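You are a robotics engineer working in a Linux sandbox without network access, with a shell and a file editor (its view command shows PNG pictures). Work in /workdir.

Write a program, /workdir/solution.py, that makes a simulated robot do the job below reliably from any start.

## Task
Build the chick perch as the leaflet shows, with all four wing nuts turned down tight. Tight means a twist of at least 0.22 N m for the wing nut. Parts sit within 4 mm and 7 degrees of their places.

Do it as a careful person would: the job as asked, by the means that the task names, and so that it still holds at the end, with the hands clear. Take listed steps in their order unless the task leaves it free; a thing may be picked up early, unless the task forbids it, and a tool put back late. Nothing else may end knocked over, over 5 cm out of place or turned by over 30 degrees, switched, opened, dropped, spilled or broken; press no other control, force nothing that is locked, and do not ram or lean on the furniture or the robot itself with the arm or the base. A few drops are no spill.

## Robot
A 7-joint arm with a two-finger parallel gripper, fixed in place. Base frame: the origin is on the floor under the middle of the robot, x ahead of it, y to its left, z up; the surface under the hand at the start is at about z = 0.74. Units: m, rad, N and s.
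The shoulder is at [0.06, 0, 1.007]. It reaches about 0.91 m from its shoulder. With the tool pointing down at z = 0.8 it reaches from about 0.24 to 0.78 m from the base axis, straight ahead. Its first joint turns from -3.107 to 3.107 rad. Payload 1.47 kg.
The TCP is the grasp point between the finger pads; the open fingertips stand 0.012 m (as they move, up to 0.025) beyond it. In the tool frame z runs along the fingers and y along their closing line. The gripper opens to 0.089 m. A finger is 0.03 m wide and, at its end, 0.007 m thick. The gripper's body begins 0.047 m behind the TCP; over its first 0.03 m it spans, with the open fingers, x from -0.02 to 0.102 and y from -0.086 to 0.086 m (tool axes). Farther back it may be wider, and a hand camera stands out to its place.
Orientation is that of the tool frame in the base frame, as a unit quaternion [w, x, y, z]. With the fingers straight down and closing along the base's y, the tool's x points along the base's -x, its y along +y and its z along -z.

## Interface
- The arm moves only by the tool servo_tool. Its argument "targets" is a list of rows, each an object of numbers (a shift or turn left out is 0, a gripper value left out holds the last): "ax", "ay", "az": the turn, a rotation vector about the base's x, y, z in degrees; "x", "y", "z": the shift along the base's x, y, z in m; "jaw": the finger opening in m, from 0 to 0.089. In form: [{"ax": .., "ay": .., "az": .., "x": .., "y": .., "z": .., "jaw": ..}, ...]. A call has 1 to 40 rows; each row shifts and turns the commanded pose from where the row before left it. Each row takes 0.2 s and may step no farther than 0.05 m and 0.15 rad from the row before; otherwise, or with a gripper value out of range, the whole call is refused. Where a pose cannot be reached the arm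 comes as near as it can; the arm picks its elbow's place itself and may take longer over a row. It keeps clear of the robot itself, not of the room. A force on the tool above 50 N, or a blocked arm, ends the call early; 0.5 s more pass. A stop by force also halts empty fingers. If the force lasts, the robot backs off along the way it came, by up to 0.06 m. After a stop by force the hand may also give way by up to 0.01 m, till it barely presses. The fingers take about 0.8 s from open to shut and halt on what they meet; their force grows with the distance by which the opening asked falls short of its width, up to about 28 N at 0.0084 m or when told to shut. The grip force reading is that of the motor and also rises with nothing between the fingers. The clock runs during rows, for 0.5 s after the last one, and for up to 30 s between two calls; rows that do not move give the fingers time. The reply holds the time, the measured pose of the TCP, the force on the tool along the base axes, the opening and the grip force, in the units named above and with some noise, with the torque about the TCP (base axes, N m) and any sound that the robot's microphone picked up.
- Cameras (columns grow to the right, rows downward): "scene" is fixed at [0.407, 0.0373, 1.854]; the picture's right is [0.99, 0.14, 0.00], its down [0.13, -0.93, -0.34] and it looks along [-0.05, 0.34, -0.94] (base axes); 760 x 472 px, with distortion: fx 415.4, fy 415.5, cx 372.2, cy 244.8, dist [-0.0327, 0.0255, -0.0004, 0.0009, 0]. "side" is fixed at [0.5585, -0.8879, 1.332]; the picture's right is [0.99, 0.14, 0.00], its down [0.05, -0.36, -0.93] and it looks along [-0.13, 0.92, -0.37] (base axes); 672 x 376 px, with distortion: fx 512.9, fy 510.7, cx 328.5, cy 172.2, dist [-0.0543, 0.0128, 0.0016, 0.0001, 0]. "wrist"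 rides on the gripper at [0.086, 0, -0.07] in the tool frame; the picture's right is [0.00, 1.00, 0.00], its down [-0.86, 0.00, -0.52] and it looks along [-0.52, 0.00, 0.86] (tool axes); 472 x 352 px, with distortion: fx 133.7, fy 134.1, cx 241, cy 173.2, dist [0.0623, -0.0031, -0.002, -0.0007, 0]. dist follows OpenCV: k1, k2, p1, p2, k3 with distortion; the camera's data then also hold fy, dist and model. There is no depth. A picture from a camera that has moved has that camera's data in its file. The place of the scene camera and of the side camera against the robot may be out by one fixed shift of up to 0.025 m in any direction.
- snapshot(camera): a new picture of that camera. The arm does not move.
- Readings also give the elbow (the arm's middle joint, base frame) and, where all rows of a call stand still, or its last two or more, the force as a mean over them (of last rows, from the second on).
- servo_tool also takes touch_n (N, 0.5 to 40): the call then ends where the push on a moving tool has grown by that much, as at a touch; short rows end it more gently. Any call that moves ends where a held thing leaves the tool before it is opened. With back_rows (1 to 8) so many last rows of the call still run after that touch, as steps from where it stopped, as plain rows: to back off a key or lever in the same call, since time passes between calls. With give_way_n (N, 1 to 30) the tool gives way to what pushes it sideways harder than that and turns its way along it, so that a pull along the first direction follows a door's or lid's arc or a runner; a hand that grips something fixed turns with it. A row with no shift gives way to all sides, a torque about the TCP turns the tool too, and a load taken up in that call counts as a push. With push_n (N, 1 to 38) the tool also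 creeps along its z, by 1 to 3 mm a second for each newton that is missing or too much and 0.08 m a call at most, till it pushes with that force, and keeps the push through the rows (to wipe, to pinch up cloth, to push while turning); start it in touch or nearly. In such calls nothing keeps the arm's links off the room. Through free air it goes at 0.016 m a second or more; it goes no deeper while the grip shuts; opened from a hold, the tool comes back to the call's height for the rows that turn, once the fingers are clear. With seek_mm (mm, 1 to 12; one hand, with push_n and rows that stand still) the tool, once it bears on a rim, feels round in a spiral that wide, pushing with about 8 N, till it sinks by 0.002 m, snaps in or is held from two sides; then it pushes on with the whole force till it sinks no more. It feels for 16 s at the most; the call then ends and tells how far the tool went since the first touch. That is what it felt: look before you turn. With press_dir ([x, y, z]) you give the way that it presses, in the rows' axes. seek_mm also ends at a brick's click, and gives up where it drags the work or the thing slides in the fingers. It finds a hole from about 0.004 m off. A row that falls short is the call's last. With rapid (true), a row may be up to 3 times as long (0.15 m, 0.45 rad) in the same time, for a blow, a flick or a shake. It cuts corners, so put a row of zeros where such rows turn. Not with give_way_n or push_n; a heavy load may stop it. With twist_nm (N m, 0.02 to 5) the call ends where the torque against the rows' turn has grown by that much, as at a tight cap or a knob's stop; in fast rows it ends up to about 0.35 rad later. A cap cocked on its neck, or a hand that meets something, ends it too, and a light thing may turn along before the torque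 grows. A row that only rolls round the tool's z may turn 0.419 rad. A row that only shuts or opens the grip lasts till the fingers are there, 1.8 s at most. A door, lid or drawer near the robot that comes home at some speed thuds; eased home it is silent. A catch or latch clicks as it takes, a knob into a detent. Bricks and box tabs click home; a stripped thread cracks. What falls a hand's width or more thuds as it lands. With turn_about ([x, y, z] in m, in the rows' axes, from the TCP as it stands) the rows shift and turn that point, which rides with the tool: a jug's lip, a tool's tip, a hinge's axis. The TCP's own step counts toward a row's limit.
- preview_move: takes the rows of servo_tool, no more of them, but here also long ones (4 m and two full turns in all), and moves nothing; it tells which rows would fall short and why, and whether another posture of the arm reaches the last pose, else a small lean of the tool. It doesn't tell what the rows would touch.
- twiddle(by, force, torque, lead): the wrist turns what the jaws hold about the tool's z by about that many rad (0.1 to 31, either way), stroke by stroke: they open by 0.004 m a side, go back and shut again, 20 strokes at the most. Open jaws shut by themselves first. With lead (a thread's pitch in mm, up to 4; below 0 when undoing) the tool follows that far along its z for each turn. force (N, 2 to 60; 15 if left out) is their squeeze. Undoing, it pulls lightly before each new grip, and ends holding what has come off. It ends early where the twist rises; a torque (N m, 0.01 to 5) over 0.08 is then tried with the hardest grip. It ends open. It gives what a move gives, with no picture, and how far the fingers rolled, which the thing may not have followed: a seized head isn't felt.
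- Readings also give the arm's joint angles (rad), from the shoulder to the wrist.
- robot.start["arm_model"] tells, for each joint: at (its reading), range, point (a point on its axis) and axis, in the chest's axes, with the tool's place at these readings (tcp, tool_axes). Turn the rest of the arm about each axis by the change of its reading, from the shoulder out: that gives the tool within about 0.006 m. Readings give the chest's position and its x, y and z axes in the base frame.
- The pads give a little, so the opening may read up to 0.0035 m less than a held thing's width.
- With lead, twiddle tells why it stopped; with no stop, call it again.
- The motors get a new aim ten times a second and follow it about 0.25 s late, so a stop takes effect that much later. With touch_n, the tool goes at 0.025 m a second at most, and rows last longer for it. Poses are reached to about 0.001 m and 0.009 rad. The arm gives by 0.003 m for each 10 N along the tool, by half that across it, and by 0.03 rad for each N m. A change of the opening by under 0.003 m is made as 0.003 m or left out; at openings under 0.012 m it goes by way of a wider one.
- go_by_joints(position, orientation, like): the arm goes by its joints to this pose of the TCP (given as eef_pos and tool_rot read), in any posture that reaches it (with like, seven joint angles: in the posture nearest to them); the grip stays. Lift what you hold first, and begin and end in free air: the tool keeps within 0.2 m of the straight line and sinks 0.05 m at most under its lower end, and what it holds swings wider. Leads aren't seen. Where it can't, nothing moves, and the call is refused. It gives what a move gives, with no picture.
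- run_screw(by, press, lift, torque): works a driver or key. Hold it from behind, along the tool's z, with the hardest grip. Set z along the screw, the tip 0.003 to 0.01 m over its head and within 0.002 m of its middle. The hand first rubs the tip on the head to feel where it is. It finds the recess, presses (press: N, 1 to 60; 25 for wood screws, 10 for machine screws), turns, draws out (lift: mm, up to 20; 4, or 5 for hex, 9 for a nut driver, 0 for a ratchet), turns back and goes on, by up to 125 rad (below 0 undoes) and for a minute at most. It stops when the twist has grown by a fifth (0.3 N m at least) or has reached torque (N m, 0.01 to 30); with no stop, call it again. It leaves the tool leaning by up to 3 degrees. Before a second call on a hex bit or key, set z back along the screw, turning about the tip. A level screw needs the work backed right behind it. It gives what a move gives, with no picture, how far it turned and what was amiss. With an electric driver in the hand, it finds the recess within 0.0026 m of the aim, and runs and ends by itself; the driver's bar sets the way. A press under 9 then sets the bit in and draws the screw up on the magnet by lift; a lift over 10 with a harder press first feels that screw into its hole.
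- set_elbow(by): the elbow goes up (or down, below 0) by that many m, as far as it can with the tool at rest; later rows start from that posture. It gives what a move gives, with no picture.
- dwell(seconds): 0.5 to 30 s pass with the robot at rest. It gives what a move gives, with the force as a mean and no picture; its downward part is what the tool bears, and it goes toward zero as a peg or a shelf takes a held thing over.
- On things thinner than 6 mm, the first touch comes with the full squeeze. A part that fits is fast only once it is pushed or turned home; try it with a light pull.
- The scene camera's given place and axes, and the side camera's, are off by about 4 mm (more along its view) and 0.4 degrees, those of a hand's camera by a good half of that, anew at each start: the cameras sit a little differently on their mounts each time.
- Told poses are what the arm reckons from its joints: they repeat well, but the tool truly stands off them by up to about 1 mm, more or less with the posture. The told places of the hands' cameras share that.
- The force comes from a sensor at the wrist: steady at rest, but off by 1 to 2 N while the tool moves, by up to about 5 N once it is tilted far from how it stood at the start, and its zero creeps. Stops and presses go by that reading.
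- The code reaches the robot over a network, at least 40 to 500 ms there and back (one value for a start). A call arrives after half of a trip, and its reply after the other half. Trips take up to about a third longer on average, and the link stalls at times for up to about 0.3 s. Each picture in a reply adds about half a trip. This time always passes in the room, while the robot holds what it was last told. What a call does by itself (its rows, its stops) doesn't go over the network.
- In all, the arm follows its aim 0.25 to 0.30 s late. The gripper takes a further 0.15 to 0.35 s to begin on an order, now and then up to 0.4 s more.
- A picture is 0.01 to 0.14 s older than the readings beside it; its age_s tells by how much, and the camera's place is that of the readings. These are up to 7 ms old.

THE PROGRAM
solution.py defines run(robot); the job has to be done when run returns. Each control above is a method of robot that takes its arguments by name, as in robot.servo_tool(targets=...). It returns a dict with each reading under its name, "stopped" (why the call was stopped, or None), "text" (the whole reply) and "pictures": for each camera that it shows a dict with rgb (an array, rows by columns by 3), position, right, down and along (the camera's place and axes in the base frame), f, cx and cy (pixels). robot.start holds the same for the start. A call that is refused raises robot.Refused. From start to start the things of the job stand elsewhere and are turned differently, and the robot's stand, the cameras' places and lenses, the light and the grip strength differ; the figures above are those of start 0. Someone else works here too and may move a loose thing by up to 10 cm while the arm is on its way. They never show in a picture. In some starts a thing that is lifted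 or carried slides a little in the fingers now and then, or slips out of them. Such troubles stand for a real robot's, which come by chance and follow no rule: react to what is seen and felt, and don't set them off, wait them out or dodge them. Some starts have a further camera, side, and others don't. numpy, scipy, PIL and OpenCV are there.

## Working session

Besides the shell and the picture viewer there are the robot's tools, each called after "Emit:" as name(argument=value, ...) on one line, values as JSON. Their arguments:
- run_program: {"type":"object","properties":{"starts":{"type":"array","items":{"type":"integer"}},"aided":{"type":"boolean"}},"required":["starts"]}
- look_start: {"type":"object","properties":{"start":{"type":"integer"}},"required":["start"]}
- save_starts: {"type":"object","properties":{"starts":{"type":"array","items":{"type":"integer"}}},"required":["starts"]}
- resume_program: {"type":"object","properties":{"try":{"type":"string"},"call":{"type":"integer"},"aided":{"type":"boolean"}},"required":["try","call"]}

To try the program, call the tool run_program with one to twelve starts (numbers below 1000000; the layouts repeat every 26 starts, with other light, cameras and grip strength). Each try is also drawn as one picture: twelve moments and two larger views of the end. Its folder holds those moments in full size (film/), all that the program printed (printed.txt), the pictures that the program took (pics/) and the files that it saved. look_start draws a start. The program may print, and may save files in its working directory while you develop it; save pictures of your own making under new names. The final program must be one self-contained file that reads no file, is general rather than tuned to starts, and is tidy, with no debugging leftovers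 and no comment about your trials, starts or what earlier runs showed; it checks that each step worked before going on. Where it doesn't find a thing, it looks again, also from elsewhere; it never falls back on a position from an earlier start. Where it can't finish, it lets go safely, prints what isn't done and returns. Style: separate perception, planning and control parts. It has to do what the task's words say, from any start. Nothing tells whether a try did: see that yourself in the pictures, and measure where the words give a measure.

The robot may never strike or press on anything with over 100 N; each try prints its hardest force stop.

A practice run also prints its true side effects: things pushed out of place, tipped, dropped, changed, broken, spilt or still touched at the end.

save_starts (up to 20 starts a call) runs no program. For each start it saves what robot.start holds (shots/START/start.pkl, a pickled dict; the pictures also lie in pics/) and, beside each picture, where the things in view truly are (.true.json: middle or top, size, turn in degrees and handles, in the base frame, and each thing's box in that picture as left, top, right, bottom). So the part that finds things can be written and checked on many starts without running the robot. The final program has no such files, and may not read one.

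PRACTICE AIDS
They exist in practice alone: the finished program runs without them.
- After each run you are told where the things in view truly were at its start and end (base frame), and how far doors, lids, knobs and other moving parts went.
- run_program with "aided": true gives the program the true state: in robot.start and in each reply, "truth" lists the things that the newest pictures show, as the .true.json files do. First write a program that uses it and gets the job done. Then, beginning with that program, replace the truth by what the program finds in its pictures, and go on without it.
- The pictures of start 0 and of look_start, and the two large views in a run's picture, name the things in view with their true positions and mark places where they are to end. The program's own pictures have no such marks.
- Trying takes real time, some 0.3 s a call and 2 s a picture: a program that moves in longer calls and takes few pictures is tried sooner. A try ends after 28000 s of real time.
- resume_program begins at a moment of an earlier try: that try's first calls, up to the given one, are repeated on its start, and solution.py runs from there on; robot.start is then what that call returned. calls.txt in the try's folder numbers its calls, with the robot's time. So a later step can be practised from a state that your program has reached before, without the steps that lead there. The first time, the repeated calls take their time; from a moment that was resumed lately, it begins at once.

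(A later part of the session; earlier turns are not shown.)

```bash
cd /workdir/dev; cat src/h_steps.py; cat src/g_job.py
```

```text
ATTEMPTS = 8
LEEWAY = 0.02                                           # the arm must be able to hold a part so far over its mouth
TIGHT_TWIST = 0.4                                       # N m; well over what the task calls tight
CLEAR_OF_WINGS, ROUND_THE_HUB = 0.048, 0.021            # openings of the fingers about a wing nut
WING_LAG = 33 * DEG                                     # how far pads round the hub turn before they meet the wings
FIRST_ROLL, THREADING = 150 * DEG, 230 * DEG            # the wrist's roll when a nut meets its bolt, and its first turn


class Builder(Worker):
    """Carries out the leaflet's steps. A seat is the pose of a part that is built in, and its mouth is how much
    higher the part is when it just clears what it goes onto."""

    # ---------------------------------------------------------------- what all steps share

    def build_in(self, shape, owner, seat, twists, mouth, insert, early=0.0):
        """Fetches a part and has insert bring it to its seat on the owner; the hand goes no lower than early over it.

        insert lets go of the part and tells whether it was felt to go home.
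        """
        seats, rise = spun(shift(z=early) @ seat, twists), mouth - early + LEEWAY
        if not self.held:
            self.fetch(shape, [owner.pose @ seat for seat in seats], rise)
        thing = self.held
        chosen = seating(self.grip, self.width, [owner.pose @ seat for seat in seats], self.obstacles(), rise)
        if chosen is None:
            raise Setback(f"the {shape.name} cannot be brought to its place")
        seat = shift(z=-early) @ inv(owner.pose) @ chosen
        try:
            self.present(owner, seat, mouth)
            felt = insert(owner.pose @ seat)
        except Slip:
            if norm((thing.place - place_of(owner.pose @ seat))[:2]) > 0.02:
                raise
            felt = False
        self.confirm(thing, owner.pose @ seat, mouth, felt)
        return thing

    def present(self, owner, seat, mouth):
        """Holds the part just over its mouth, and measures both on the way there.

        The second look allows a peg little swing, as its tip is then hard to tell from the dark hole under it.
        """
        arm, scene = self.arm, self.scene
        views = []
        for rise, back, swing in ((0.035, 0.05, 0.06), (0.007, 0.0, 0.012)):
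            tool = shift(z=mouth + rise) @ owner.pose @ seat @ inv(self.grip)
            if back:
                self.go(clear_above(shift(*-back * tool[:2, 0]) @ tool, self.outline(), self.obstacles()))
            else:                       # gently, as the part may have slid down in the fingers
                self.go(shift(z=LEEWAY - rise) @ tool)
                arm.lower_to(tool[2, 3], 3, 0.004)
            views.append(arm.look())
            self.sight_held(views[-1], swing=swing)
            if self.held.shape in RAILS and lacks_hole(self.held.pose, views[-1]):
                self.held.lose()
                raise Setback("the rail's hole is not where it seemed to be")
            self.sight_base(views, apply(owner.pose, place_of(seat)))
            if owner is not scene.base:
                spread, pivot = (0.002, 0.001, 0.0003, 0, 0, 0.005), owner.pose @ shift(*place_of(seat))
                owner.pose = fit(owner.shape, owner.pose, views, scene.known(owner), spread, (3, 2, 1.5), pivot).pose

    def work_in(self, seat, touch, near=0.004, pace=0.002, review=None, wall=np.inf):
        """Lowers the held part to its seat, and feels round for the way on wherever it is held up.

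        review, if given, is called at each such touch. A sideways push of wall tells that the part is in
        after all, and only seems held up because it has slid down in the fingers.
        """
        arm = self.arm
        aim, least, lift, unloaded = seat, np.inf, 0.0, arm.force
        while True:
            floor = (seat @ inv(self.grip))[2, 3]
            self.hover(aim, lift=lift)
            enclosed = lift and norm((arm.force - unloaded)[:2]) > wall
            arm.lower_to(floor - 0.003, touch, pace)
            if near < arm.height - floor < least - GRID:
                arm.lower_to(floor - 0.003, touch + 2, pace / 2)
            self.check_hold()
            left = arm.height - floor
            if left <= near or enclosed:
                return
            if left < least - GRID:
                least, aims = left, probes(aim)
            aim, lift = next(aims, None), 0.003
            if aim is None:
                raise Setback(f"the {self.held.shape.name} does not go in")
            if review:
                review()

    def confirm(self, thing, seat, mouth, felt):
        """Looks whether a part that is out of the hand sits at its seat, and if so counts it as built in."""
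        scene, name = self.scene, thing.shape.name
        views = [self.arm.look()]
        pose, score = scene.over_seat(thing, seat, 0.0, views)
        if not (felt and score > 0.5 and norm(place_of(pose) - place_of(seat)) < 0.003):
            thing.pose = shift(z=mouth) @ seat
            aside = place_of(seat) - apply(scene.base.pose, [-0.02, 0, place_of(seat)[2] - TABLE])
            views.append(self.look_from(apply(seat, thing.shape.middle) + 0.08 * aside / norm(aside) + 0.14 * UP))
            pose, score = scene.over_seat(thing, seat, mouth, views, doubt=0.1 * felt)
        thing.pose, thing.loose, thing.lost = pose, True, False
        if score < (0.25 if felt else 0.4):
            thing.lose()
            raise Setback(f"the {name} is not at its place")
        if norm(place_of(pose) - place_of(seat)) > 0.004:
            thing.astray = True
            raise Setback(f"the {name} has not gone home")
        thing.pose, thing.loose = shift(z=seat[2, 3] - pose[2, 3]) @ pose, False

    # ---------------------------------------------------------------- ways to put a part in; each lets go of it

    def slide_on(self, seat, touch, early=0.0, near=0.004, pace=0.002):
        self.work_in(shift(z=early) @ seat, touch, near, pace, wall=2.5)
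        self.let_go()
        return True

    def sight_tip(self, top, aside):
        """Measures a peg that has missed its hole: the touch tells its height, and a look from aside its lean."""
        arm, sunk = self.arm, top - self.held.place[2]
        if sunk < 0.004:
            self.grip = inv(arm.tool) @ shift(z=sunk) @ self.held.pose
            arm.follow([shift(z=0.004) @ arm.aim], [shift(*aside + 0.004 * UP) @ arm.aim])
            self.sight_held(arm.look(), slide=0.0002)

    def push_peg(self, seat, side):
        """Works the peg into the rail and on into the runner, and pushes it home with the fingertips."""
        arm = self.arm
        review = partial(self.sight_tip, seat[2, 3] + PEG_HEAD, -0.02 * side * self.scene.base.pose[:3, 1])
        self.work_in(shift(z=PEG_HEAD - 0.011) @ seat, 2.5, pace=0.0008, review=review)
        runner_hole = apply(self.scene.base.pose, [NOTCH_X, side * HOLE_Y, 0])
        self.work_in(standing(*runner_hole[:2], yaw_of(seat), seat[2, 3] + 0.009), 5, 0.005)
        arm.send([np.r_[2 * GRID * UP, 0, 0, 0]])
        if arm.feel(0.005 * arm.tool[:3, 1], 2, 0.0005):
            raise Setback("no hole holds the peg from the side")
        self.let_go()
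        press = hand_down(np.r_[runner_hole[:2], seat[2, 3] + PEG.height + fingertip(0.0)], yaw_of(arm.tool))
        arm.send([0.0, *pieces(step_between(arm.aim, shift(z=0.02) @ press), 0.01)])
        for push in (14, 24):
            arm.lower_to(press[2, 3] - 0.006, push)
            if (proud := arm.height - press[2, 3]) < 0.003:
                break
        arm.send([*pieces(np.r_[0.02 * UP, 0, 0, 0], 0.01), 0.04])
        return abs(proud) < 0.003

    def hang_on_bolts(self, seat):
        """Lowers a rail, tipped a little, so that first one hole and then the other is felt onto its bolt."""
        arm = self.arm
        first = np.array([HOLE_Y * np.sign(self.grip[0, 0]), 0, 0])     # the hole on the camera's side
        pitch = turn(y=1.5 * DEG * np.sign(first[0]))
        aim, point, steps = seat @ pitch, first, iter(spiral(3))
        middle, floor, lift = aim, (seat @ inv(self.grip))[2, 3], 0.0
        unloaded = arm.torque
        while True:
            self.hover(aim, point, lift)
            arm.lower_to(floor + 0.01, 3)
            self.check_hold()
            if arm.height < floor + 0.013:
                return self.slide_on(aim @ inv(pitch), 5)
            if point is first:
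                arm.send([np.r_[-GRID * UP, 0, 0, 0], STILL, STILL])
                if (arm.torque - unloaded) @ np.cross(seat[:3, :3] @ first, UP) < 0:
                    middle, point, steps = aim, -first, iter(spiral(3))
            step, lift = next(steps, None), 0.003
            if step is None:
                raise Setback("the rail does not go over the bolts")
            along, across = (seat[:2, :2].T @ step) * GRID
            if point is first:
                aim = shift(*step * GRID) @ middle
            else:
                aim = middle @ shift(along) @ shift(*first) @ turn(z=-across / (2 * first[0])) @ shift(*-first)

    def thread_on(self, seat):
        """Turns the held nut onto its bolt until a light pull no longer lifts it."""
        arm = self.arm
        floor = (seat @ inv(self.grip))[2, 3]
        for step in [np.zeros(2), *spiral(1)]:
            self.hover(shift(*step * 1.5 * GRID) @ seat)
            arm.lower_to(floor - 0.006, 3)
            self.check_hold()
            arm.send(arm.rolling(-THREADING), push_n=4)
            height, gap = arm.height, arm.gap
            arm.feel(0.006 * UP, 7, 0.001)
            if arm.height < height + 0.0025 or arm.gap < gap - 0.0004:      # held down, or the hub's taper slides
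                self.held = None
                arm.send([CLEAR_OF_WINGS])
                return True
            arm.send([np.r_[0.003 * UP, 0, 0, 0], *arm.rolling(THREADING)])
        raise Setback("the wing nut does not take the thread")

    def run_down(self, foot):
        """Turns a started nut down to its foot's place and then tight; False if the twist never rises.

        On the way down the pads stand loose round the hub and only push the wings along.
        """
        arm = self.arm
        goal = hand_down(foot + (0.003 + fingertip(0.016)) * UP, azimuth(foot) + FIRST_ROLL - THREADING)
        self.open_to(CLEAR_OF_WINGS)
        if norm(step_between(arm.tool, goal)) > 0.05:
            self.go(shift(z=0.025) @ goal)
            arm.feel_to(goal, 6)
        arm.settle(goal)
        lag, tight = 0.0, False
        for _ in range(16):
            roll = to_polar(arm.aim)[3]
            back = lag + np.pi * (roll + lag + np.pi < ROLL_LIMIT)
            stroke, lag = FIRST_ROLL - THREADING - WING_LAG - roll - back, WING_LAG
            if not arm.send([CLEAR_OF_WINGS, *arm.rolling(back), STILL, ROUND_THE_HUB, *arm.rolling(stroke)],
                            twist_nm=0.15):
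                arm.send([CLEAR_OF_WINGS, *arm.rolling(WING_LAG), STILL, 0.0])
                lag, tight = 0.0, not arm.send(arm.rolling(-60 * DEG, 2 * DEG), twist_nm=TIGHT_TWIST)
                if tight:
                    break
        arm.send([CLEAR_OF_WINGS])
        arm.feel(0.03 * UP, 5, 0.005)
        return tight

    # ---------------------------------------------------------------- the leaflet's steps

    def lay_pale_rail(self):
        self.build_in(PALE_RAIL, self.scene.base, standing(NOTCH_X, 0, 90 * DEG, NOTCH_Z), ALONG, RUNNER_Z - NOTCH_Z,
                      partial(self.slide_on, touch=3, near=0.0015))

    def set_peg(self, side):
        rail = self.scene.built_at(PALE_RAIL, NOTCH_X, 0)
        hole = side * HOLE_Y * np.sign(rail.pose[:3, 0] @ self.scene.base.pose[:3, 1])
        self.build_in(PEG, rail, shift(hole, 0, RAIL_Z - PEG_HEAD), ALL_ROUND, PEG_HEAD,
                      partial(self.push_peg, side=side), early=0.007)

    def set_spacer(self, x, side, level):
        foot = RUNNER_Z + level * SPACER_Z
        mouth = BOLT_TOP[x] - foot
        early = max(0.0, mouth - 0.088)                 # a long bolt would meet the gripper's body
        self.build_in(SPACER, self.scene.base, shift(x, side * HOLE_Y, foot), ALL_ROUND, mouth,
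                      partial(self.slide_on, touch=3, early=early, near=0.006), early)

    def hang_rail(self, x, level):
        foot = RUNNER_Z + level * SPACER_Z
        self.build_in(STAINED_RAIL, self.scene.base, standing(x, 0, 90 * DEG, foot), ALONG, BOLT_TOP[x] - foot + 0.002,
                      self.hang_on_bolts)

    def screw_nut(self, x, side, level):
        base, bolt = self.scene.base, shift(x, side * HOLE_Y, BOLT_TOP[x])
        nut = self.scene.built_at(NUT, x, side * HOLE_Y)
        if nut is None:
            self.fetch(NUT, spun(base.pose @ bolt, ALL_ROUND), LEEWAY)
            twist = azimuth(place_of(base.pose @ bolt)) + FIRST_ROLL - yaw_of(base.pose @ inv(self.grip))
            nut = self.build_in(NUT, base, bolt, (twist / DEG,), 0.0, self.thread_on)
        foot = apply(base.pose, [x, side * HOLE_Y, RUNNER_Z + level * SPACER_Z + RAIL_Z])
        tight = self.run_down(foot)
        self.confirm(nut, shift(*foot), 0.007, tight)
        if not tight:
            raise Setback("the wing nut does not come tight")

    def plug(self, shape, x, level, twists):
        """The bolts keep a rail's socket midway between them."""
        seat = shift(x, 0, RUNNER_Z + level * SPACER_Z + RAIL_Z - STUB)
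        self.build_in(shape, self.scene.base, seat, twists, STUB, partial(self.slide_on, touch=2.5, pace=0.001))

    def steps(self):
        """The leaflet's steps in their order, as what each does and how."""
        sides = ((-1, "right"), (1, "left"))
        rows = ((FRONT_X, 1, "front"), (REAR_X, 2, "rear"))
        yield "find the kit", self.survey
        yield "lay the pale rail in the notches", self.lay_pale_rail
        for side, hand in sides:
            yield f"set the {hand} peg", partial(self.set_peg, side)
        for (x, level, name), (side, hand) in product(
                ((REAR_X, 0, "first rear"), (FRONT_X, 0, "front"), (REAR_X, 1, "second rear")), sides):
            yield f"put the {name} {hand} spacer on its bolt", partial(self.set_spacer, x, side, level)
        for x, level, name in rows:
            yield f"put the {name} stained rail on its bolts", partial(self.hang_rail, x, level)
        for (x, level, name), (side, hand) in product(rows, sides):
            yield f"turn the {name} {hand} wing nut down tight", partial(self.screw_nut, x, side, level)
        yield "put the cup in the front rail", partial(self.plug, CUP, FRONT_X, 1, ALONG + ACROSS)
        yield "put the mirror in the rear rail", partial(self.plug, MIRROR, REAR_X, 2, (-90,))

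    def attempt(self, name, step):
        """Tries a step several times, telling the operator of each setback; False if it never works."""
        for _ in range(ATTEMPTS):
            try:
                step()
                return True
< truncated lines 283-328 >
...eld)

    def go(self, goal, roughly=False):
        """Takes the tool to a pose by a clear way; roughly means that as near as the arm gets will do."""
        arm = self.arm
        for attempt in range(3):
            if attempt == 2 and not roughly:            # the arm's posture may be what holds it back
                arm.unwind()
            by = route(self.scene, arm.aim, goal) if self.held and self.held.shape not in RAILS else ()
            free = arm.follow(*travel(arm.aim, goal, self.outline(), self.obstacles(), bool(self.held), by))
            self.check_hold()
            if not free or norm(arm.force) > 7:
                raise Setback("the arm has met something")
            arm.raise_elbow()
            if (abs(step_between(arm.tool, goal)) < 6 * SLACK).all():
                return
        if not roughly:
            raise Setback("the arm does not get to its goal")

    def open_to(self, opening):
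        """Sets the empty fingers, after rising to where they have room for it."""
        arm = self.arm
        if abs(opening - arm.gap) > 0.003:
            sweep = np.vstack([hand_skin(round(gap, 3)) for gap in np.linspace(arm.gap, opening, 3)])
            tool = clear_above(arm.aim, sweep, self.obstacles())
            if tool[2, 3] > arm.aim[2, 3] + 0.005:
                arm.follow([tool])
            arm.send([opening])

    def withdraw(self):
        self.go(within_reach([0.38, azimuth(place_of(self.arm.tool)), HIGH, 0, 0, 0]))

    def check_hold(self):
        """Raises a setback if what was held has left the fingers, or has turned over in them."""
        arm, thing = self.arm, self.held
        if thing is None:
            return
        thing.pose = arm.tool @ self.grip
        if arm.gap < self.width - 0.004:
            arm.send([STILL] * 3)
        if arm.gap < 0.002:
            self.held = None
            thing.pose = standing(*thing.place[:2], yaw_of(thing.pose), min(thing.place[2], TABLE + thing.shape.radius))
            thing.lose()
            raise Slip(f"the {thing.shape.name} slipped out of the fingers")
        if abs(arm.gap - self.width) > 0.004:
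            self.width, thing.astray = arm.gap, True
            raise Setback(f"the {thing.shape.name} has shifted in the fingers")

    # ---------------------------------------------------------------- looking

    def look_from(self, eye):
        """A view from as near to eye as the camera gets."""
        if not self.held:
            self.open_to(WIDE_OPEN)
            if abs(self.arm.joints[2]) > 0.8:           # the upper arm has wound itself round
                self.withdraw()
                self.arm.unwind()
        tool = viewpoint(eye, self.outline(), self.obstacles())
        if tool is not None:
            self.go(tool, roughly=True)
        return self.arm.look()

    def look_about(self, point, size):
        """Views of the table round a point, from above and from four sides, for a thing of some size."""
        bearings = azimuth(point) + np.arange(4) * np.pi / 2
        eyes = point[:2] + np.vstack([np.zeros(2), (0.1 + 0.3 * size) * np.c_[np.cos(bearings), np.sin(bearings)]])
        tops = [thing.top for thing in self.scene.built if norm((thing.place - point)[:2]) < thing.shape.radius + 0.05]
        return [self.look_from(np.r_[eye, max([TABLE + 0.19 + 0.4 * size, *np.add(tops, 0.09)])]) for eye in eyes]

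    def look_round(self, radius=0.42):
        """Views of the whole table from high above."""
        bearings = np.arange(-40, 111, 30) * DEG
        views = []
        for bearing in bearings[::1 if azimuth(place_of(self.arm.tool)) < bearings.mean() else -1]:
            self.go(from_polar([radius, bearing, HIGH, 0, 0, -30 * DEG]), roughly=True)
            views.append(self.arm.look())
        return views

    def survey(self):
        """Finds the table, the base and all the parts, and learns the camera's true mount from the base."""
        arm = self.arm
        arm.unwind()
        self.open_to(WIDE_OPEN)
        views = []
        for radius in (0.42, 0.5, 0.35):
            views += self.look_round(radius)
            scene = Scene.from_overview(views)
            if scene.complete:
                break
        if scene.base is None:
            raise Setback("the base is not to be seen")
        self.scene, close = scene, []
        for roll, tilt in ((-140, 0), (-70, 0), (0, 25), (70, 0), (140, 0)):
            self.go(hand_down(scene.base.place + 0.2 * UP, azimuth(scene.base.place) + roll * DEG, tilt * DEG))
            close.append(arm.look())
        close += [self.look_from(eye) for eye in survey_eyes(scene, next(self.survey_heights))]
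        pose, score = fit(BASE, scene.base.pose, close, [], (0.01, 0.01, 0.001, 0, 0, 0.05), (5, 4, 3, 2, 1.5, 1.5),
                          calibrate=True)
        if score < BASE_MATCH:
            raise Setback("the base is not where it seemed to be")
        scene.move_base(pose)
        arm.mount = inv(close[0].told) @ close[0].camera
        for view in views:
            view.camera = view.told @ arm.mount
        if not scene.find_holder(views + close):
            raise Setback("the cup and the mirror are not to be seen")
        scene.take_stock(views + close)
        for peg in scene.loose(PEG):
            if not peg.lost and scene.touches(peg):     # it may be leaning
                self.look_again(peg)

    def hunt(self, thing, points):
        """Searches for a lost thing round one point after another."""
        def trust(sighting):
            """A sighting counts less where earlier tries have come to nothing."""
            failed = (lead for tried, lead in thing.leads.items() if tried < thing.tries)
            return sighting.score * 0.75 ** sum(norm(place_of(sighting.pose) - lead) < 0.15 for lead in failed)

        likely = []
        for point in points:
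            self.searches += 1
            for _ in range(2):
                found = self.scene.search(thing, self.look_about(point, thing.shape.radius), point)
                point, before = apply(found.pose, thing.shape.middle), point
                if found.score < 0.1 or norm((point - before)[:2]) < 0.05:
                    break
            if found.score > LIKELY:
                likely.append(found)
            if trust(found) > SURE:
                break
        if not likely:
            raise Setback(f"the {thing.shape.name} is not to be seen")
        thing.pose, thing.lost = max(likely, key=trust).pose, False

    def look_again(self, thing):
        """Searches round the place of a thing that is in doubt; if it does not show there, it stays lost."""
        thing.lose()
        with suppress(Setback):
            self.hunt(thing, [thing.middle])

    def locate(self, thing):
        """Checks from close by where a loose thing and its neighbours are, hunting for any that is gone."""
        scene = self.scene
        for _ in range(3):
            if thing.lost:
                widely = thing.tries not in thing.leads and self.searches < SEARCHES
                self.hunt(thing, hunting_grounds(scene, thing.middle) if widely else [thing.middle])
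                thing.leads[thing.tries] = thing.place
            view = self.look_from(np.r_[thing.middle[:2], thing.top + 0.115 + 0.9 * thing.shape.radius])
            scene.check(thing, view)
            for other in scene.gone_from(view):
                self.look_again(other)
            if not thing.lost:
                return view
        raise Setback(f"the {thing.shape.name} is not where it seemed to be")

    def sight_base(self, views, about):
        """Brings the base's pose up to date, most exactly round a point."""
        scene = self.scene
        attempt = partial(fit, BASE, scene.base.pose, views, scene.known(scene.base), pivot=shift(*about))
        found = attempt((0.002, 0.002, 0.0006, 0, 0, 0.012))
        if found.score < 0.7:
            found = best_of([found, attempt((0.01, 0.01, 0.0006, 0, 0, 0.05), (12, 8, 5, 3, 2, 1.5))])
        if found.score < BASE_MATCH:
            raise BaseMoved("the base has moved")
        scene.move_base(found.pose)

    def sight_held(self, view, **play):
        """Brings the held thing's pose in the hand up to date."""
        self.check_hold()
        self.held.pose = refined_in_hand(self.held.shape, self.held.pose, view, self.scene.known(self.held), **play)
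        self.grip = inv(view.tool) @ self.held.pose

    # ---------------------------------------------------------------- taking and letting go

    def take(self, thing, grasp, view):
        """Picks a thing up by a grasp that was planned from a view."""
        arm, others = self.arm, self.scene.known(thing)
        way, lowest = way_out(grasp.tool), apply(grasp.tool, hand_skin(grasp.opening))[:, 2].min()
        way *= (thing.top + (0.024 if thing.astray else 0.008) - lowest) / way[2]
        self.open_to(grasp.opening)
        self.go(within_reach(to_polar(shift(*way) @ grasp.tool)))
        views, before = [view, arm.look()], thing.pose
        thing.pose = refined(thing.shape, before, views, others).pose
        if not shows(thing, views[-1], others):
            thing.pose = before
            thing.lose()
            raise Setback(f"the {thing.shape.name} is no longer where it was")
        goal = thing.pose @ inv(before) @ grasp.tool
        arm.settle(shift(*way * (arm.aim[2, 3] - goal[2, 3]) / way[2]) @ goal)
        if trouble := self.clasp(thing, grasp, goal):
            thing.shunned.append(grasp.tool)
            thing.lost = thing.astray
            arm.send([grasp.opening])
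            arm.feel(way, 8, 0.005)
            raise Setback(trouble)

    def clasp(self, thing, grasp, goal):
        """Brings the open fingers to their goal, shuts them and lifts; gives what went wrong, or None."""
        arm, name = self.arm, thing.shape.name
        if not any(arm.feel_to(goal, 4, 0.003) for _ in range(2)) and arm.height > goal[2, 3] + 0.002:
            return f"the hand met something on its way to the {name}"
        arm.send([0.0])
        if not max(0.002, grasp.width - 0.005) < arm.gap < grasp.width + 0.003:
            return f"the fingers did not close well on the {name}"
        miss = apply(inv(arm.tool), place_of(goal))         # the pads make up for it only along their closing line
        self.held, self.width, self.grip = thing, arm.gap, shift(miss[0], 0, miss[2]) @ grasp.grip
        thing.leads.clear()
        for _ in range(2):
            lifted = arm.feel_to(shift(z=0.025) @ goal, 8, 0.005)
            self.check_hold()
            if lifted:
                return None
        self.held = None
        return f"the {name} is stuck"

    def let_go(self):
        """Opens the fingers a little and draws them off the thing."""
        arm, thing = self.arm, self.held
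        thing.pose, self.held = arm.tool @ self.grip, None
        arm.send([arm.gap + 2 * SPARES[1] + 0.001])
        rise = thing.top + 0.012 - apply(arm.tool, self.outline())[:, 2].min()
        arm.feel(np.clip(rise, 0.005, 0.06) * way_out(arm.tool), 5, 0.005)

    def hover(self, pose, point=(0, 0, 0), lift=0.0):
        """Lifts the held thing a little and sets it over a pose, most exactly at a point of it."""
        arm = self.arm
        tool = pose @ inv(self.grip)
        tool[2, 3] = arm.aim[2, 3] + lift
        if lift:
            arm.follow([shift(z=lift) @ arm.aim], [tool])
        arm.settle(tool)
        lever = apply(self.grip, point)
        arm.settle(shift(*((tool - arm.tool)[:2, :3] @ lever)) @ tool)

    def set_down(self):
        """Leaves the held thing on a free part of the table, as upright as the grip allows."""
        arm, thing = self.arm, self.held
        for poses in resting_poses(thing.shape, free_spot(self.scene, thing)):
            seat = seating(self.grip, self.width, [shift(z=0.002) @ pose for pose in poses], self.scene.known(thing))
            if seat is not None:
                break
        else:
            raise Setback(f"there is no room to set the {thing.shape.name} down")
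        seat = shift(z=-0.002) @ seat
        self.go(shift(z=0.02) @ seat @ inv(self.grip))
        self.sight_held(arm.look())
        self.hover(seat)
        arm.lower_to((seat @ inv(self.grip))[2, 3] - 0.008, 2, 0.0015)
        self.check_hold()
        self.let_go()
        thing.pose = plainest(thing.shape, seat)
        if lean_of(seat) < RIGHTING * DEG:
            thing.pose = standing(*thing.middle[:2], yaw_of(seat))
        thing.shunned.clear()

    def drag_out(self, thing):
        """Slides a thing that the fingers cannot get round into the open."""
        arm, plan = self.arm, drag(self.scene, thing)
        thing.shunned.clear()
        if plan is None:
            thing.lose()
            raise Setback(f"the {thing.shape.name} cannot be got at")
        tool, way, pressing = plan
        self.open_to(0.0)
        self.go(way_in(tool)[0])
        if arm.feel_to(way_in(tool)[-1], 4, 0.004):
            touched = not arm.lower_to(tool[2, 3] - 0.005 * pressing, 2, 0.0015)
            if touched:
                arm.send([np.r_[(-1 if pressing else 2) * GRID * UP, 0, 0, 0]])
            arm.feel(way, 10, 0.004)
        for pose in way_in(arm.aim)[::-3]:
            arm.feel_to(pose, 8, 0.005)
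        thing.pose = shift(*way) @ thing.pose
        thing.lose()

    def fetch(self, shape, seats, rise):
        """Picks up the handiest loose part of a kind; one that has fallen or is hard to get at is first put right."""
        scene = self.scene

        def effort(thing):
            grasp = direct_grasp(thing, seats, scene.known(thing), rise)
            return (10 if grasp is None else grasp.cost) - 30 * thing.astray + 7 * thing.tries

        thing = min(scene.loose(shape), key=effort)
        thing.tries += 1
        for _ in range(5):
            view = self.locate(thing)
            if grasp := direct_grasp(thing, seats, scene.known(thing), rise):
                return self.take(thing, grasp, view)
            if grasp := rough_grasp(thing, free_spot(scene, thing), scene.known(thing)):
                self.take(thing, grasp, view)
                self.set_down()
            else:
                self.drag_out(thing)
        raise Setback(f"the {shape.name} cannot be taken squarely")

    def recover(self, setback):
        """Gets clear of the work after a setback, and leaves what is held in a safe place."""
        arm = self.arm
        with suppress(Setback):
            arm.feel(0.04 * UP, 6, 0.004)
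            self.check_hold()
            if self.held:
                self.set_down()
        if thing := self.held:
            with suppress(Setback):
                arm.lower_to(TABLE, 3, 0.004)
                self.let_go()
            thing.lose()
        with suppress(Setback):
            self.withdraw()
            arm.unwind()
            if isinstance(setback, BaseMoved):
                self.scene.find_base(self.look_round())
```

```bash
cd /workdir/runs; cat > /tmp/mont.py <<'E'
import sys,glob,cv2,numpy as np
rows=[]
for d in sys.argv[1:]:
    fs=sorted(glob.glob(d+'/pics/*_wrist.png'),key=lambda f:int(f.split('/')[-1].split('_')[0]))
    ims=[cv2.imread(f)[0:230,86:396] for f in fs[-4:]]
    r=np.hstack(ims); cv2.putText(r,d[-3:],(2,220),0,0.7,(0,255,255),2); rows.append(r)
cv2.imwrite('/workdir/v/a.png',np.vstack(rows))
E
python3 /tmp/mont.py 065_start54{2,3,4,5,6,7}
```

```text
(no output)
```

View /workdir/v/a.png

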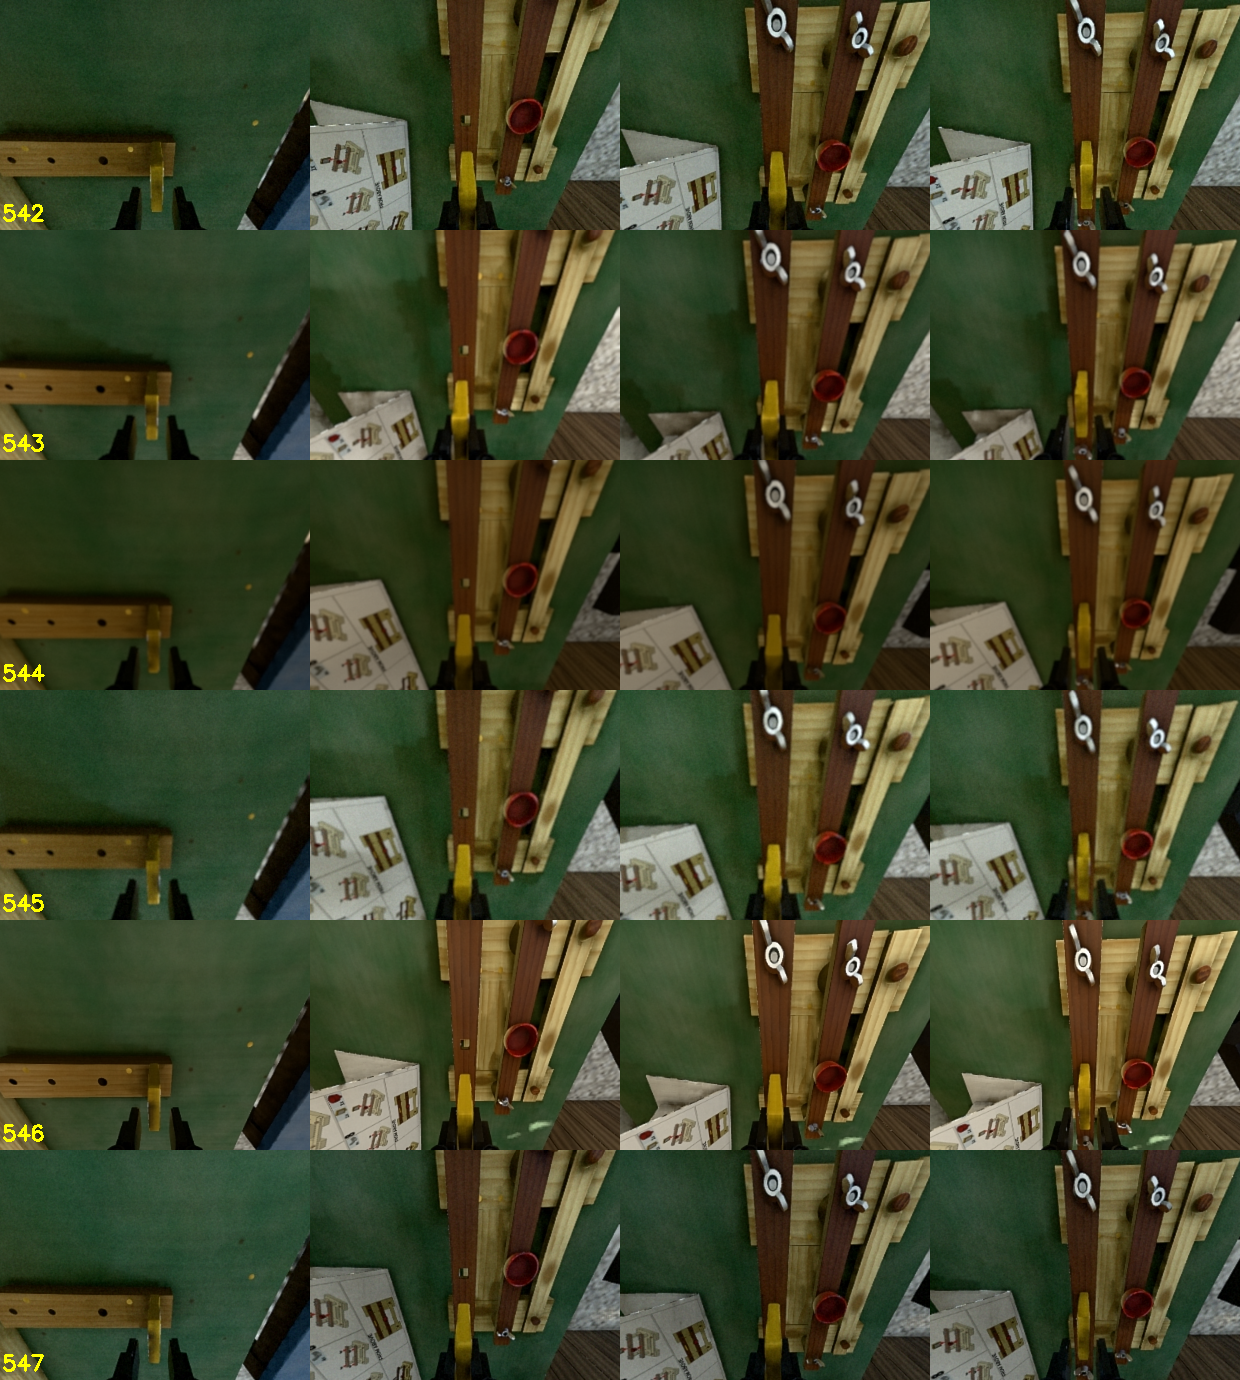

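Emit:
run_program(starts=[548,549,550,551,552,553,554,566])

```text
start 548: the program ran to its end; ended at 1394 s after 556 calls; force stops 0; side effects: none; picture: runs/066_start548/film.png
truly, at the start (base frame, m): pale rail middle [0.154, 0.6, 0.749], turned 46.0 degrees; stained rail middle [0.092, 0.653, 0.749], turned 37.0 degrees; stained rail middle [0.005, 0.741, 0.749], turned -133.0 degrees; round spacer middle [0.504, 0.098, 0.762], turned -56.0 degrees; round spacer middle [0.697, 0.083, 0.762], turned 48.0 degrees; round spacer middle [0.36, 0.191, 0.762], turned 48.0 degrees; round spacer middle [0.434, 0.114, 0.762], turned -122.0 degrees; round spacer middle [0.277, 0.201, 0.762], turned -34.0 degrees; round spacer middle [0.515, -0.003, 0.762], turned 143.0 degrees; wooden peg middle [0.707, 0.139, 0.767], turned -46.0 degrees; wooden peg middle [0.585, 0.348, 0.767], turned -29.0 degrees; treat cup middle [0.612, 0.258, 0.784], turned -45.0 degrees; small mirror middle [0.665, 0.205, 0.806], turned 45.0 degrees; wing nut middle [0.596, 0.056, 0.75], turned -107.0 degrees; wing nut middle [0.563, 0.191, 0.75], turned -32.0 degrees; wing nut middle [0.515, 0.267, 0.75], turned 78.0 degrees
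truly, at the end (base frame, m): pale rail middle [0.234, 0.373, 0.779], turned 135.0 degrees; stained rail middle [0.294, 0.434, 0.832], turned 135.0 degrees; stained rail middle [0.353, 0.495, 0.877], turned 135.0 degrees; round spacer middle [0.442, 0.406, 0.845], turned -27.0 degrees; round spacer middle [0.264, 0.582, 0.845], turned 122.0 degrees; round spacer middle [0.204, 0.522, 0.8], turned 92.0 degrees; round spacer middle [0.265, 0.581, 0.8], turned -55.0 degrees; round spacer middle [0.381, 0.346, 0.8], turned -4.0 degrees; round spacer middle [0.441, 0.404, 0.8], turned -176.0 degrees; wooden peg middle [0.322, 0.284, 0.779], turned -18.0 degrees; wooden peg middle [0.145, 0.461, 0.779], turned 0.0 degrees; treat cup middle [0.293, 0.434, 0.846], turned 45.0 degrees; small mirror middle [0.353, 0.494, 0.913], turned -45.0 degrees; wing nut middle [0.441, 0.405, 0.897], turned -13.0 degrees; wing nut middle [0.264, 0.582, 0.897], turned -167.0 degrees; wing nut middle [0.204, 0.521, 0.852], turned -179.0 degrees
The chick perch is built.

start 549: the program ran to its end; ended at 1334 s after 598 calls; force stops 0; side effects: none; picture: runs/066_start549/film.png
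truly, at the start (base frame, m): pale rail middle [0.076, 0.606, 0.749], turned 39.0 degrees; stained rail middle [0.034, 0.705, 0.749], turned 45.0 degrees; stained rail middle [-0.068, 0.759, 0.749], turned 47.0 degrees; round spacer middle [0.425, 0.121, 0.762], turned -102.0 degrees; round spacer middle [0.316, 0.225, 0.762], turned -70.0 degrees; round spacer middle [0.753, 0.302, 0.762], turned 103.0 degrees; round spacer middle [0.443, 0.546, 0.762], turned -75.0 degrees; round spacer middle [0.541, 0.116, 0.762], turned 31.0 degrees; round spacer middle [0.649, 0.155, 0.762], turned -71.0 degrees; wooden peg middle [0.332, 0.634, 0.767], turned 6.0 degrees; wooden peg middle [0.562, 0.19, 0.767], turned 160.0 degrees; treat cup middle [0.576, 0.293, 0.784], turned -45.0 degrees; small mirror middle [0.629, 0.24, 0.806], turned 45.0 degrees; wing nut middle [0.481, 0.598, 0.75], turned -170.0 degrees; wing nut middle [0.678, 0.264, 0.75], turned -138.0 degrees; wing nut middle [0.394, 0.29, 0.75], turned -178.0 degrees
truly, at the end (base frame, m): pale rail middle [0.199, 0.41, 0.779], turned 135.0 degrees; stained rail middle [0.258, 0.47, 0.832], turned -45.0 degrees; stained rail middle [0.318, 0.532, 0.877], turned 136.0 degrees; round spacer middle [0.229, 0.62, 0.8], turned -37.0 degrees; round spacer middle [0.347, 0.384, 0.8], turned -39.0 degrees; round spacer middle [0.23, 0.62, 0.845], turned 149.0 degrees; round spacer middle [0.17, 0.559, 0.8], turned -60.0 degrees; round spacer middle [0.407, 0.444, 0.8], turned 60.0 degrees; round spacer middle [0.407, 0.444, 0.845], turned -28.0 degrees; wooden peg middle [0.11, 0.498, 0.779], turned 99.0 degrees; wooden peg middle [0.288, 0.322, 0.779], turned -150.0 degrees; treat cup middle [0.258, 0.47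, 0.846], turned 45.0 degrees; small mirror middle [0.318, 0.532, 0.913], turned -44.0 degrees; wing nut middle [0.17, 0.559, 0.852], turned 25.0 degrees; wing nut middle [0.347, 0.383, 0.852], turned -4.0 degrees; wing nut middle [0.229, 0.619, 0.897], turned 15.0 degrees
The chick perch is built.

start 550: the program ran to its end; ended at 1303 s after 570 calls; force stops 0; side effects: none; picture: runs/066_start550/film.png
truly, at the start (base frame, m): pale rail middle [0.497, 0.333, 0.749], turned -5.0 degrees; stained rail middle [0.489, 0.433, 0.749], turned -6.0 degrees; stained rail middle [0.512, 0.57, 0.749], turned -159.0 degrees; round spacer middle [0.344, -0.082, 0.762], turned 173.0 degrees; round spacer middle [0.557, -0.149, 0.762], turned -94.0 degrees; round spacer middle [0.405, -0.215, 0.762], turned 51.0 degrees; round spacer middle [0.337, 0.126, 0.762], turned 108.0 degrees; round spacer middle [0.819, -0.253, 0.762], turned -88.0 degrees; round spacer middle [0.435, -0.105, 0.762], turned 177.0 degrees; wooden peg middle [0.466, -0.291, 0.767], turned -1.0 degrees; wooden peg middle [0.679, 0.079, 0.767], turned -67.0 degrees; treat cup middle [0.615, -0.25, 0.784], turned -90.0 degrees; small mirror middle [0.615, -0.325, 0.806], turned 0.0 degrees; wing nut middle [0.491, -0.178, 0.75], turned -61.0 degrees; wing nut middle [0.401, -0.321, 0.75], turned 142.0 degrees; wing nut middle [0.683, -0.285, 0.75], turned 25.0 degrees
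truly, at the end (base frame, m): pale rail middle [0.432, 0.101, 0.779], turned -90.0 degrees; stained rail middle [0.517, 0.101, 0.832], turned 90.0 degrees; stained rail middle [0.601, 0.101, 0.877], turned 90.0 degrees; round spacer middle [0.602, -0.024, 0.8], turned -166.0 degrees; round spacer middle [0.6, 0.226, 0.8], turned -42.0 degrees; round spacer middle [0.517, -0.025, 0.8], turned 50.0 degrees; round spacer middle [0.516, 0.225, 0.8], turned 107.0 degrees; round spacer middle [0.601, 0.226, 0.845], turned -43.0 degrees; round spacer middle [0.602, -0.024, 0.845], turned -123.0 degrees; wooden peg middle [0.432, -0.025, 0.779], turned 26.0 degrees; wooden peg middle [0.431, 0.225, 0.779], turned -40.0 degrees; treat cup middle [0.517, 0.101, 0.846], turned 1.0 degrees; small mirror middle [0.602, 0.101, 0.913], turned -90.0 degrees; wing nut middle [0.516, 0.225, 0.852], turned 145.0 degrees; wing nut middle [0.516, -0.025, 0.852], turned -55.0 degrees; wing nut middle [0.601, -0.025, 0.897], turned 131.0 degrees
While trying to lay the pale rail in the notches, the pale rail is no longer where it was.
The chick perch is built.

start 551: the program ran to its end; ended at 1556 s after 630 calls; force stops 0; side effects: none; picture: runs/066_start551/film.png
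truly, at the start (base frame, m): pale rail middle [0.435, 0.384, 0.749], turned -6.0 degrees; stained rail middle [0.46, 0.453, 0.749], turned 0.0 degrees; stained rail middle [0.46, 0.553, 0.749], turned 10.0 degrees; round spacer middle [0.415, -0.07, 0.762], turned 95.0 degrees; round spacer middle [0.409, -0.233, 0.762], turned -117.0 degrees; round spacer middle [0.655, -0.29, 0.762], turned -17.0 degrees; round spacer middle [0.665, -0.001, 0.762], turned 154.0 degrees; round spacer middle [0.294, -0.251, 0.762], turned 98.0 degrees; round spacer middle [0.429, -0.305, 0.762], turned -125.0 degrees; wooden peg middle [0.672, -0.159, 0.767], turned 111.0 degrees; wooden peg middle [0.519, -0.108, 0.767], turned -167.0 degrees; treat cup middle [0.565, -0.2, 0.784], turned -90.0 degrees; small mirror middle [0.565, -0.275, 0.806], turned 0.0 degrees; wing nut middle [0.587, -0.352, 0.75], turned -15.0 degrees; wing nut middle [0.277, 0.101, 0.75], turned 23.0 degrees; wing nut middle [0.328, -0.062, 0.75], turned -10.0 degrees
truly, at the end (base frame, m): pale rail middle [0.379, 0.15, 0.779], turned 90.0 degrees; stained rail middle [0.548, 0.151, 0.877], turned 90.0 degrees; stained rail middle [0.464, 0.15, 0.832], turned 90.0 degrees; round spacer middle [0.464, 0.276, 0.8], turned 139.0 degrees; round spacer middle [0.464, 0.025, 0.8], turned -110.0 degrees; round spacer middle [0.549, 0.026, 0.845], turned 13.0 degrees; round spacer middle [0.549, 0.026, 0.8], turned 157.0 degrees; round spacer middle [0.549, 0.275, 0.8], turned 171.0 degrees; round spacer middle [0.549, 0.275, 0.845], turned -49.0 degrees; wooden peg middle [0.379, 0.025, 0.779], turned 115.0 degrees; wooden peg middle [0.379, 0.275, 0.779], turned -127.0 degrees; treat cup middle [0.464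, 0.15, 0.846], turned 0.0 degrees; small mirror middle [0.547, 0.151, 0.913], turned -90.0 degrees; wing nut middle [0.549, 0.025, 0.897], turned 126.0 degrees; wing nut middle [0.464, 0.025, 0.852], turned 124.0 degrees; wing nut middle [0.464, 0.275, 0.852], turned 159.0 degrees
While trying to put the front right spacer on its bolt, the spacer slipped out of the fingers.
The chick perch is built.

start 552: the program ran to its end; ended at 1338 s after 566 calls; force stops 0; side effects: none; picture: runs/066_start552/film.png
truly, at the start (base frame, m): pale rail middle [0.483, 0.321, 0.749], turned -1.0 degrees; stained rail middle [0.514, 0.416, 0.749], turned -11.0 degrees; stained rail middle [0.519, 0.553, 0.749], turned -162.0 degrees; round spacer middle [0.422, -0.404, 0.762], turned 169.0 degrees; round spacer middle [0.291, 0.105, 0.762], turned 85.0 degrees; round spacer middle [0.32, -0.287, 0.762], turned 117.0 degrees; round spacer middle [0.343, -0.356, 0.762], turned 168.0 degrees; round spacer middle [0.714, 0.077, 0.762], turned -170.0 degrees; round spacer middle [0.353, -0.133, 0.762], turned -33.0 degrees; wooden peg middle [0.62, -0.086, 0.767], turned -138.0 degrees; wooden peg middle [0.546, -0.423, 0.767], turned -111.0 degrees; treat cup middle [0.565, -0.25, 0.784], turned -90.0 degrees; small mirror middle [0.565, -0.325, 0.806], turned 0.0 degrees; wing nut middle [0.367, -0.198, 0.75], turned -112.0 degrees; wing nut middle [0.436, -0.267, 0.75], turned 25.0 degrees; wing nut middle [0.291, -0.039, 0.75], turned 131.0 degrees
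truly, at the end (base frame, m): pale rail middle [0.381, 0.1, 0.779], turned 90.0 degrees; stained rail middle [0.466, 0.1, 0.832], turned 90.0 degrees; stained rail middle [0.551, 0.1, 0.877], turned 90.0 degrees; round spacer middle [0.55, 0.225, 0.8], turned -115.0 degrees; round spacer middle [0.467, 0.225, 0.8], turned 84.0 degrees; round spacer middle [0.551, -0.025, 0.8], turned 170.0 degrees; round spacer middle [0.551, -0.025, 0.845], turned -147.0 degrees; round spacer middle [0.551, 0.225, 0.845], turned -140.0 degrees; round spacer middle [0.466, -0.025, 0.8], turned -34.0 degrees; wooden peg middle [0.381, 0.225, 0.779], turned -89.0 degrees; wooden peg middle [0.381, -0.025, 0.779], turned -63.0 degrees; treat cup middle [0.466, 0.1, 0.846], turned 0.0 degrees; small mirror middle [0.551, 0.1, 0.913], turned -90.0 degrees; wing nut middle [0.551, 0.225, 0.897], turned 148.0 degrees; wing nut middle [0.55, -0.025, 0.897], turned 124.0 degrees; wing nut middle [0.466, 0.225, 0.852], turned -22.0 degrees
While trying to put the second rear left spacer on its bolt, the spacer is no longer where it was.
The chick perch is built.

start 553: the program ran to its end; ended at 1687 s after 701 calls; force stops 0; side effects: none; picture: runs/066_start553/film.png
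truly, at the start (base frame, m): pale rail middle [0.419, 0.439, 0.749], turned -1.0 degrees; stained rail middle [0.446, 0.51, 0.749], turned -3.0 degrees; stained rail middle [0.491, 0.583, 0.749], turned -179.0 degrees; round spacer middle [0.417, -0.012, 0.762], turned -172.0 degrees; round spacer middle [0.335, -0.163, 0.762], turned 15.0 degrees; round spacer middle [0.36, -0.093, 0.762], turned 147.0 degrees; round spacer middle [0.521, -0.01, 0.762], turned -30.0 degrees; round spacer middle [0.692, 0.146, 0.762], turned -14.0 degrees; round spacer middle [0.302, 0.089, 0.762], turned -107.0 degrees; wooden peg middle [0.788, -0.128, 0.767], turned -32.0 degrees; wooden peg middle [0.371, -0.301, 0.767], turned -175.0 degrees; treat cup middle [0.565, -0.15, 0.784], turned -90.0 degrees; small mirror middle [0.565, -0.225, 0.806], turned 0.0 degrees; wing nut middle [0.498, -0.176, 0.75], turned -77.0 degrees; wing nut middle [0.634, -0.145, 0.75], turned 14.0 degrees; wing nut middle [0.648, 0.087, 0.75], turned 163.0 degrees
truly, at the end (base frame, m): pale rail middle [0.379, 0.199, 0.779], turned 90.0 degrees; stained rail middle [0.465, 0.198, 0.832], turned 90.0 degrees; stained rail middle [0.549, 0.199, 0.877], turned 90.0 degrees; round spacer middle [0.465, 0.324, 0.8], turned -83.0 degrees; round spacer middle [0.55, 0.075, 0.8], turned 60.0 degrees; round spacer middle [0.55, 0.324, 0.8], turned -160.0 degrees; round spacer middle [0.55, 0.325, 0.845], turned -135.0 degrees; round spacer middle [0.55, 0.074, 0.845], turned 107.0 degrees; round spacer middle [0.465, 0.074, 0.8], turned -93.0 degrees; wooden peg middle [0.379, 0.324, 0.779], turned 31.0 degrees; wooden peg middle [0.38, 0.074, 0.779], turned -119.0 degrees; treat cup middle [0.465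, 0.199, 0.846], turned 0.0 degrees; small mirror middle [0.549, 0.199, 0.913], turned -90.0 degrees; wing nut middle [0.549, 0.324, 0.897], turned 155.0 degrees; wing nut middle [0.55, 0.074, 0.897], turned 131.0 degrees; wing nut middle [0.465, 0.074, 0.852], turned -45.0 degrees
While trying to lay the pale rail in the notches, the pale rail is no longer where it was.
While trying to put the second rear right spacer on its bolt, the hand met something on its way to the spacer.
The chick perch is built.

start 554: the program ran to its end; ended at 1285 s after 553 calls; force stops 0; side effects: none; picture: runs/066_start554/film.png
truly, at the start (base frame, m): pale rail middle [0.212, 0.531, 0.749], turned 49.0 degrees; stained rail middle [0.118, 0.583, 0.749], turned 55.0 degrees; stained rail middle [0.018, 0.651, 0.749], turned 41.0 degrees; round spacer middle [0.653, 0.094, 0.762], turned -97.0 degrees; round spacer middle [0.651, 0.435, 0.762], turned 118.0 degrees; round spacer middle [0.841, 0.239, 0.762], turned 19.0 degrees; round spacer middle [0.641, -0.074, 0.762], turned -88.0 degrees; round spacer middle [0.484, 0.042, 0.762], turned -134.0 degrees; round spacer middle [0.496, 0.127, 0.762], turned -25.0 degrees; wooden peg middle [0.554, 0.095, 0.767], turned 169.0 degrees; wooden peg middle [0.618, 0.194, 0.767], turned -12.0 degrees; treat cup middle [0.682, 0.187, 0.784], turned -45.0 degrees; small mirror middle [0.735, 0.134, 0.806], turned 45.0 degrees; wing nut middle [0.577, 0.426, 0.75], turned -118.0 degrees; wing nut middle [0.283, 0.217, 0.75], turned -20.0 degrees; wing nut middle [0.721, 0.038, 0.75], turned 176.0 degrees
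truly, at the end (base frame, m): pale rail middle [0.304, 0.304, 0.779], turned 135.0 degrees; stained rail middle [0.364, 0.364, 0.832], turned 135.0 degrees; stained rail middle [0.424, 0.424, 0.877], turned 135.0 degrees; round spacer middle [0.276, 0.453, 0.8], turned -22.0 degrees; round spacer middle [0.513, 0.336, 0.845], turned 118.0 degrees; round spacer middle [0.335, 0.513, 0.845], turned 64.0 degrees; round spacer middle [0.453, 0.275, 0.8], turned -73.0 degrees; round spacer middle [0.336, 0.513, 0.8], turned -79.0 degrees; round spacer middle [0.513, 0.335, 0.8], turned -19.0 degrees; wooden peg middle [0.393, 0.216, 0.779], turned -180.0 degrees; wooden peg middle [0.216, 0.393, 0.779], turned -167.0 degrees; treat cup middle [0.364, 0.364, 0.846], turned 45.0 degrees; small mirror middle [0.425, 0.425, 0.913], turned -45.0 degrees; wing nut middle [0.276, 0.452, 0.852], turned 3.0 degrees; wing nut middle [0.513, 0.336, 0.897], turned 159.0 degrees; wing nut middle [0.452, 0.276, 0.852], turned -21.0 degrees
While trying to put the front stained rail on its bolts, the stained rail is no longer where it was.
The chick perch is built.

start 566: the program ran to its end; ended at 1317 s after 592 calls; force stops 0; side effects: none; picture: runs/066_start566/film.png
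truly, at the start (base frame, m): pale rail middle [0.446, 0.307, 0.749], turned 0.0 degrees; stained rail middle [0.492, 0.398, 0.749], turned 12.0 degrees; stained rail middle [0.464, 0.551, 0.749], turned 0.0 degrees; round spacer middle [0.388, -0.199, 0.762], turned -27.0 degrees; round spacer middle [0.485, -0.29, 0.762], turned -45.0 degrees; round spacer middle [0.601, -0.412, 0.762], turned 136.0 degrees; round spacer middle [0.291, -0.06, 0.762], turned 51.0 degrees; round spacer middle [0.456, -0.153, 0.762], turned -76.0 degrees; round spacer middle [0.723, -0.114, 0.762], turned 80.0 degrees; wooden peg middle [0.292, 0.023, 0.767], turned -56.0 degrees; wooden peg middle [0.284, -0.149, 0.767], turned 43.0 degrees; treat cup middle [0.565, -0.25, 0.784], turned -90.0 degrees; small mirror middle [0.565, -0.325, 0.806], turned 0.0 degrees; wing nut middle [0.69, -0.322, 0.75], turned 111.0 degrees; wing nut middle [0.347, -0.38, 0.75], turned 24.0 degrees; wing nut middle [0.615, -0.109, 0.75], turned -169.0 degrees
truly, at the end (base frame, m): pale rail middle [0.379, 0.101, 0.779], turned 90.0 degrees; stained rail middle [0.464, 0.101, 0.832], turned 89.0 degrees; stained rail middle [0.549, 0.1, 0.877], turned 89.0 degrees; round spacer middle [0.55, 0.226, 0.8], turned 34.0 degrees; round spacer middle [0.55, 0.226, 0.845], turned 44.0 degrees; round spacer middle [0.548, -0.025, 0.845], turned 166.0 degrees; round spacer middle [0.548, -0.024, 0.8], turned 68.0 degrees; round spacer middle [0.466, 0.226, 0.8], turned -32.0 degrees; round spacer middle [0.463, -0.024, 0.8], turned 65.0 degrees; wooden peg middle [0.38, 0.227, 0.779], turned -28.0 degrees; wooden peg middle [0.378, -0.024, 0.779], turned 74.0 degrees; treat cup middle [0.464, 0.101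, 0.846], turned -1.0 degrees; small mirror middle [0.549, 0.1, 0.913], turned -91.0 degrees; wing nut middle [0.463, -0.024, 0.852], turned -56.0 degrees; wing nut middle [0.465, 0.226, 0.852], turned 153.0 degrees; wing nut middle [0.55, 0.225, 0.897], turned -33.0 degrees
While trying to put the front stained rail on its bolts, the stained rail slipped out of the fingers.
The chick perch is built.
```

```bash
cd /workdir/runs; cat > /tmp/mont.py <<'E'
import sys,glob,cv2,numpy as np
ims=[]
for d in sys.argv[1:]:
    fs=sorted(glob.glob(d+'/pics/*_wrist.png'),key=lambda f:int(f.split('/')[-1].split('_')[0]))
    r=cv2.resize(cv2.imread(fs[-1])[0:260,166:396],None,fx=1.4,fy=1.4,interpolation=cv2.INTER_CUBIC); cv2.putText(r,d[-3:],(2,20),0,0.7,(0,255,255),2); ims.append(r)
while len(ims)%4: ims.append(ims[0]*0)
cv2.imwrite('/workdir/v/a.png',np.vstack([np.hstack(ims[i:i+4]) for i in range(0,len(ims),4)]))
E
python3 /tmp/mont.py 066_start*
```

```text
(no output)
```

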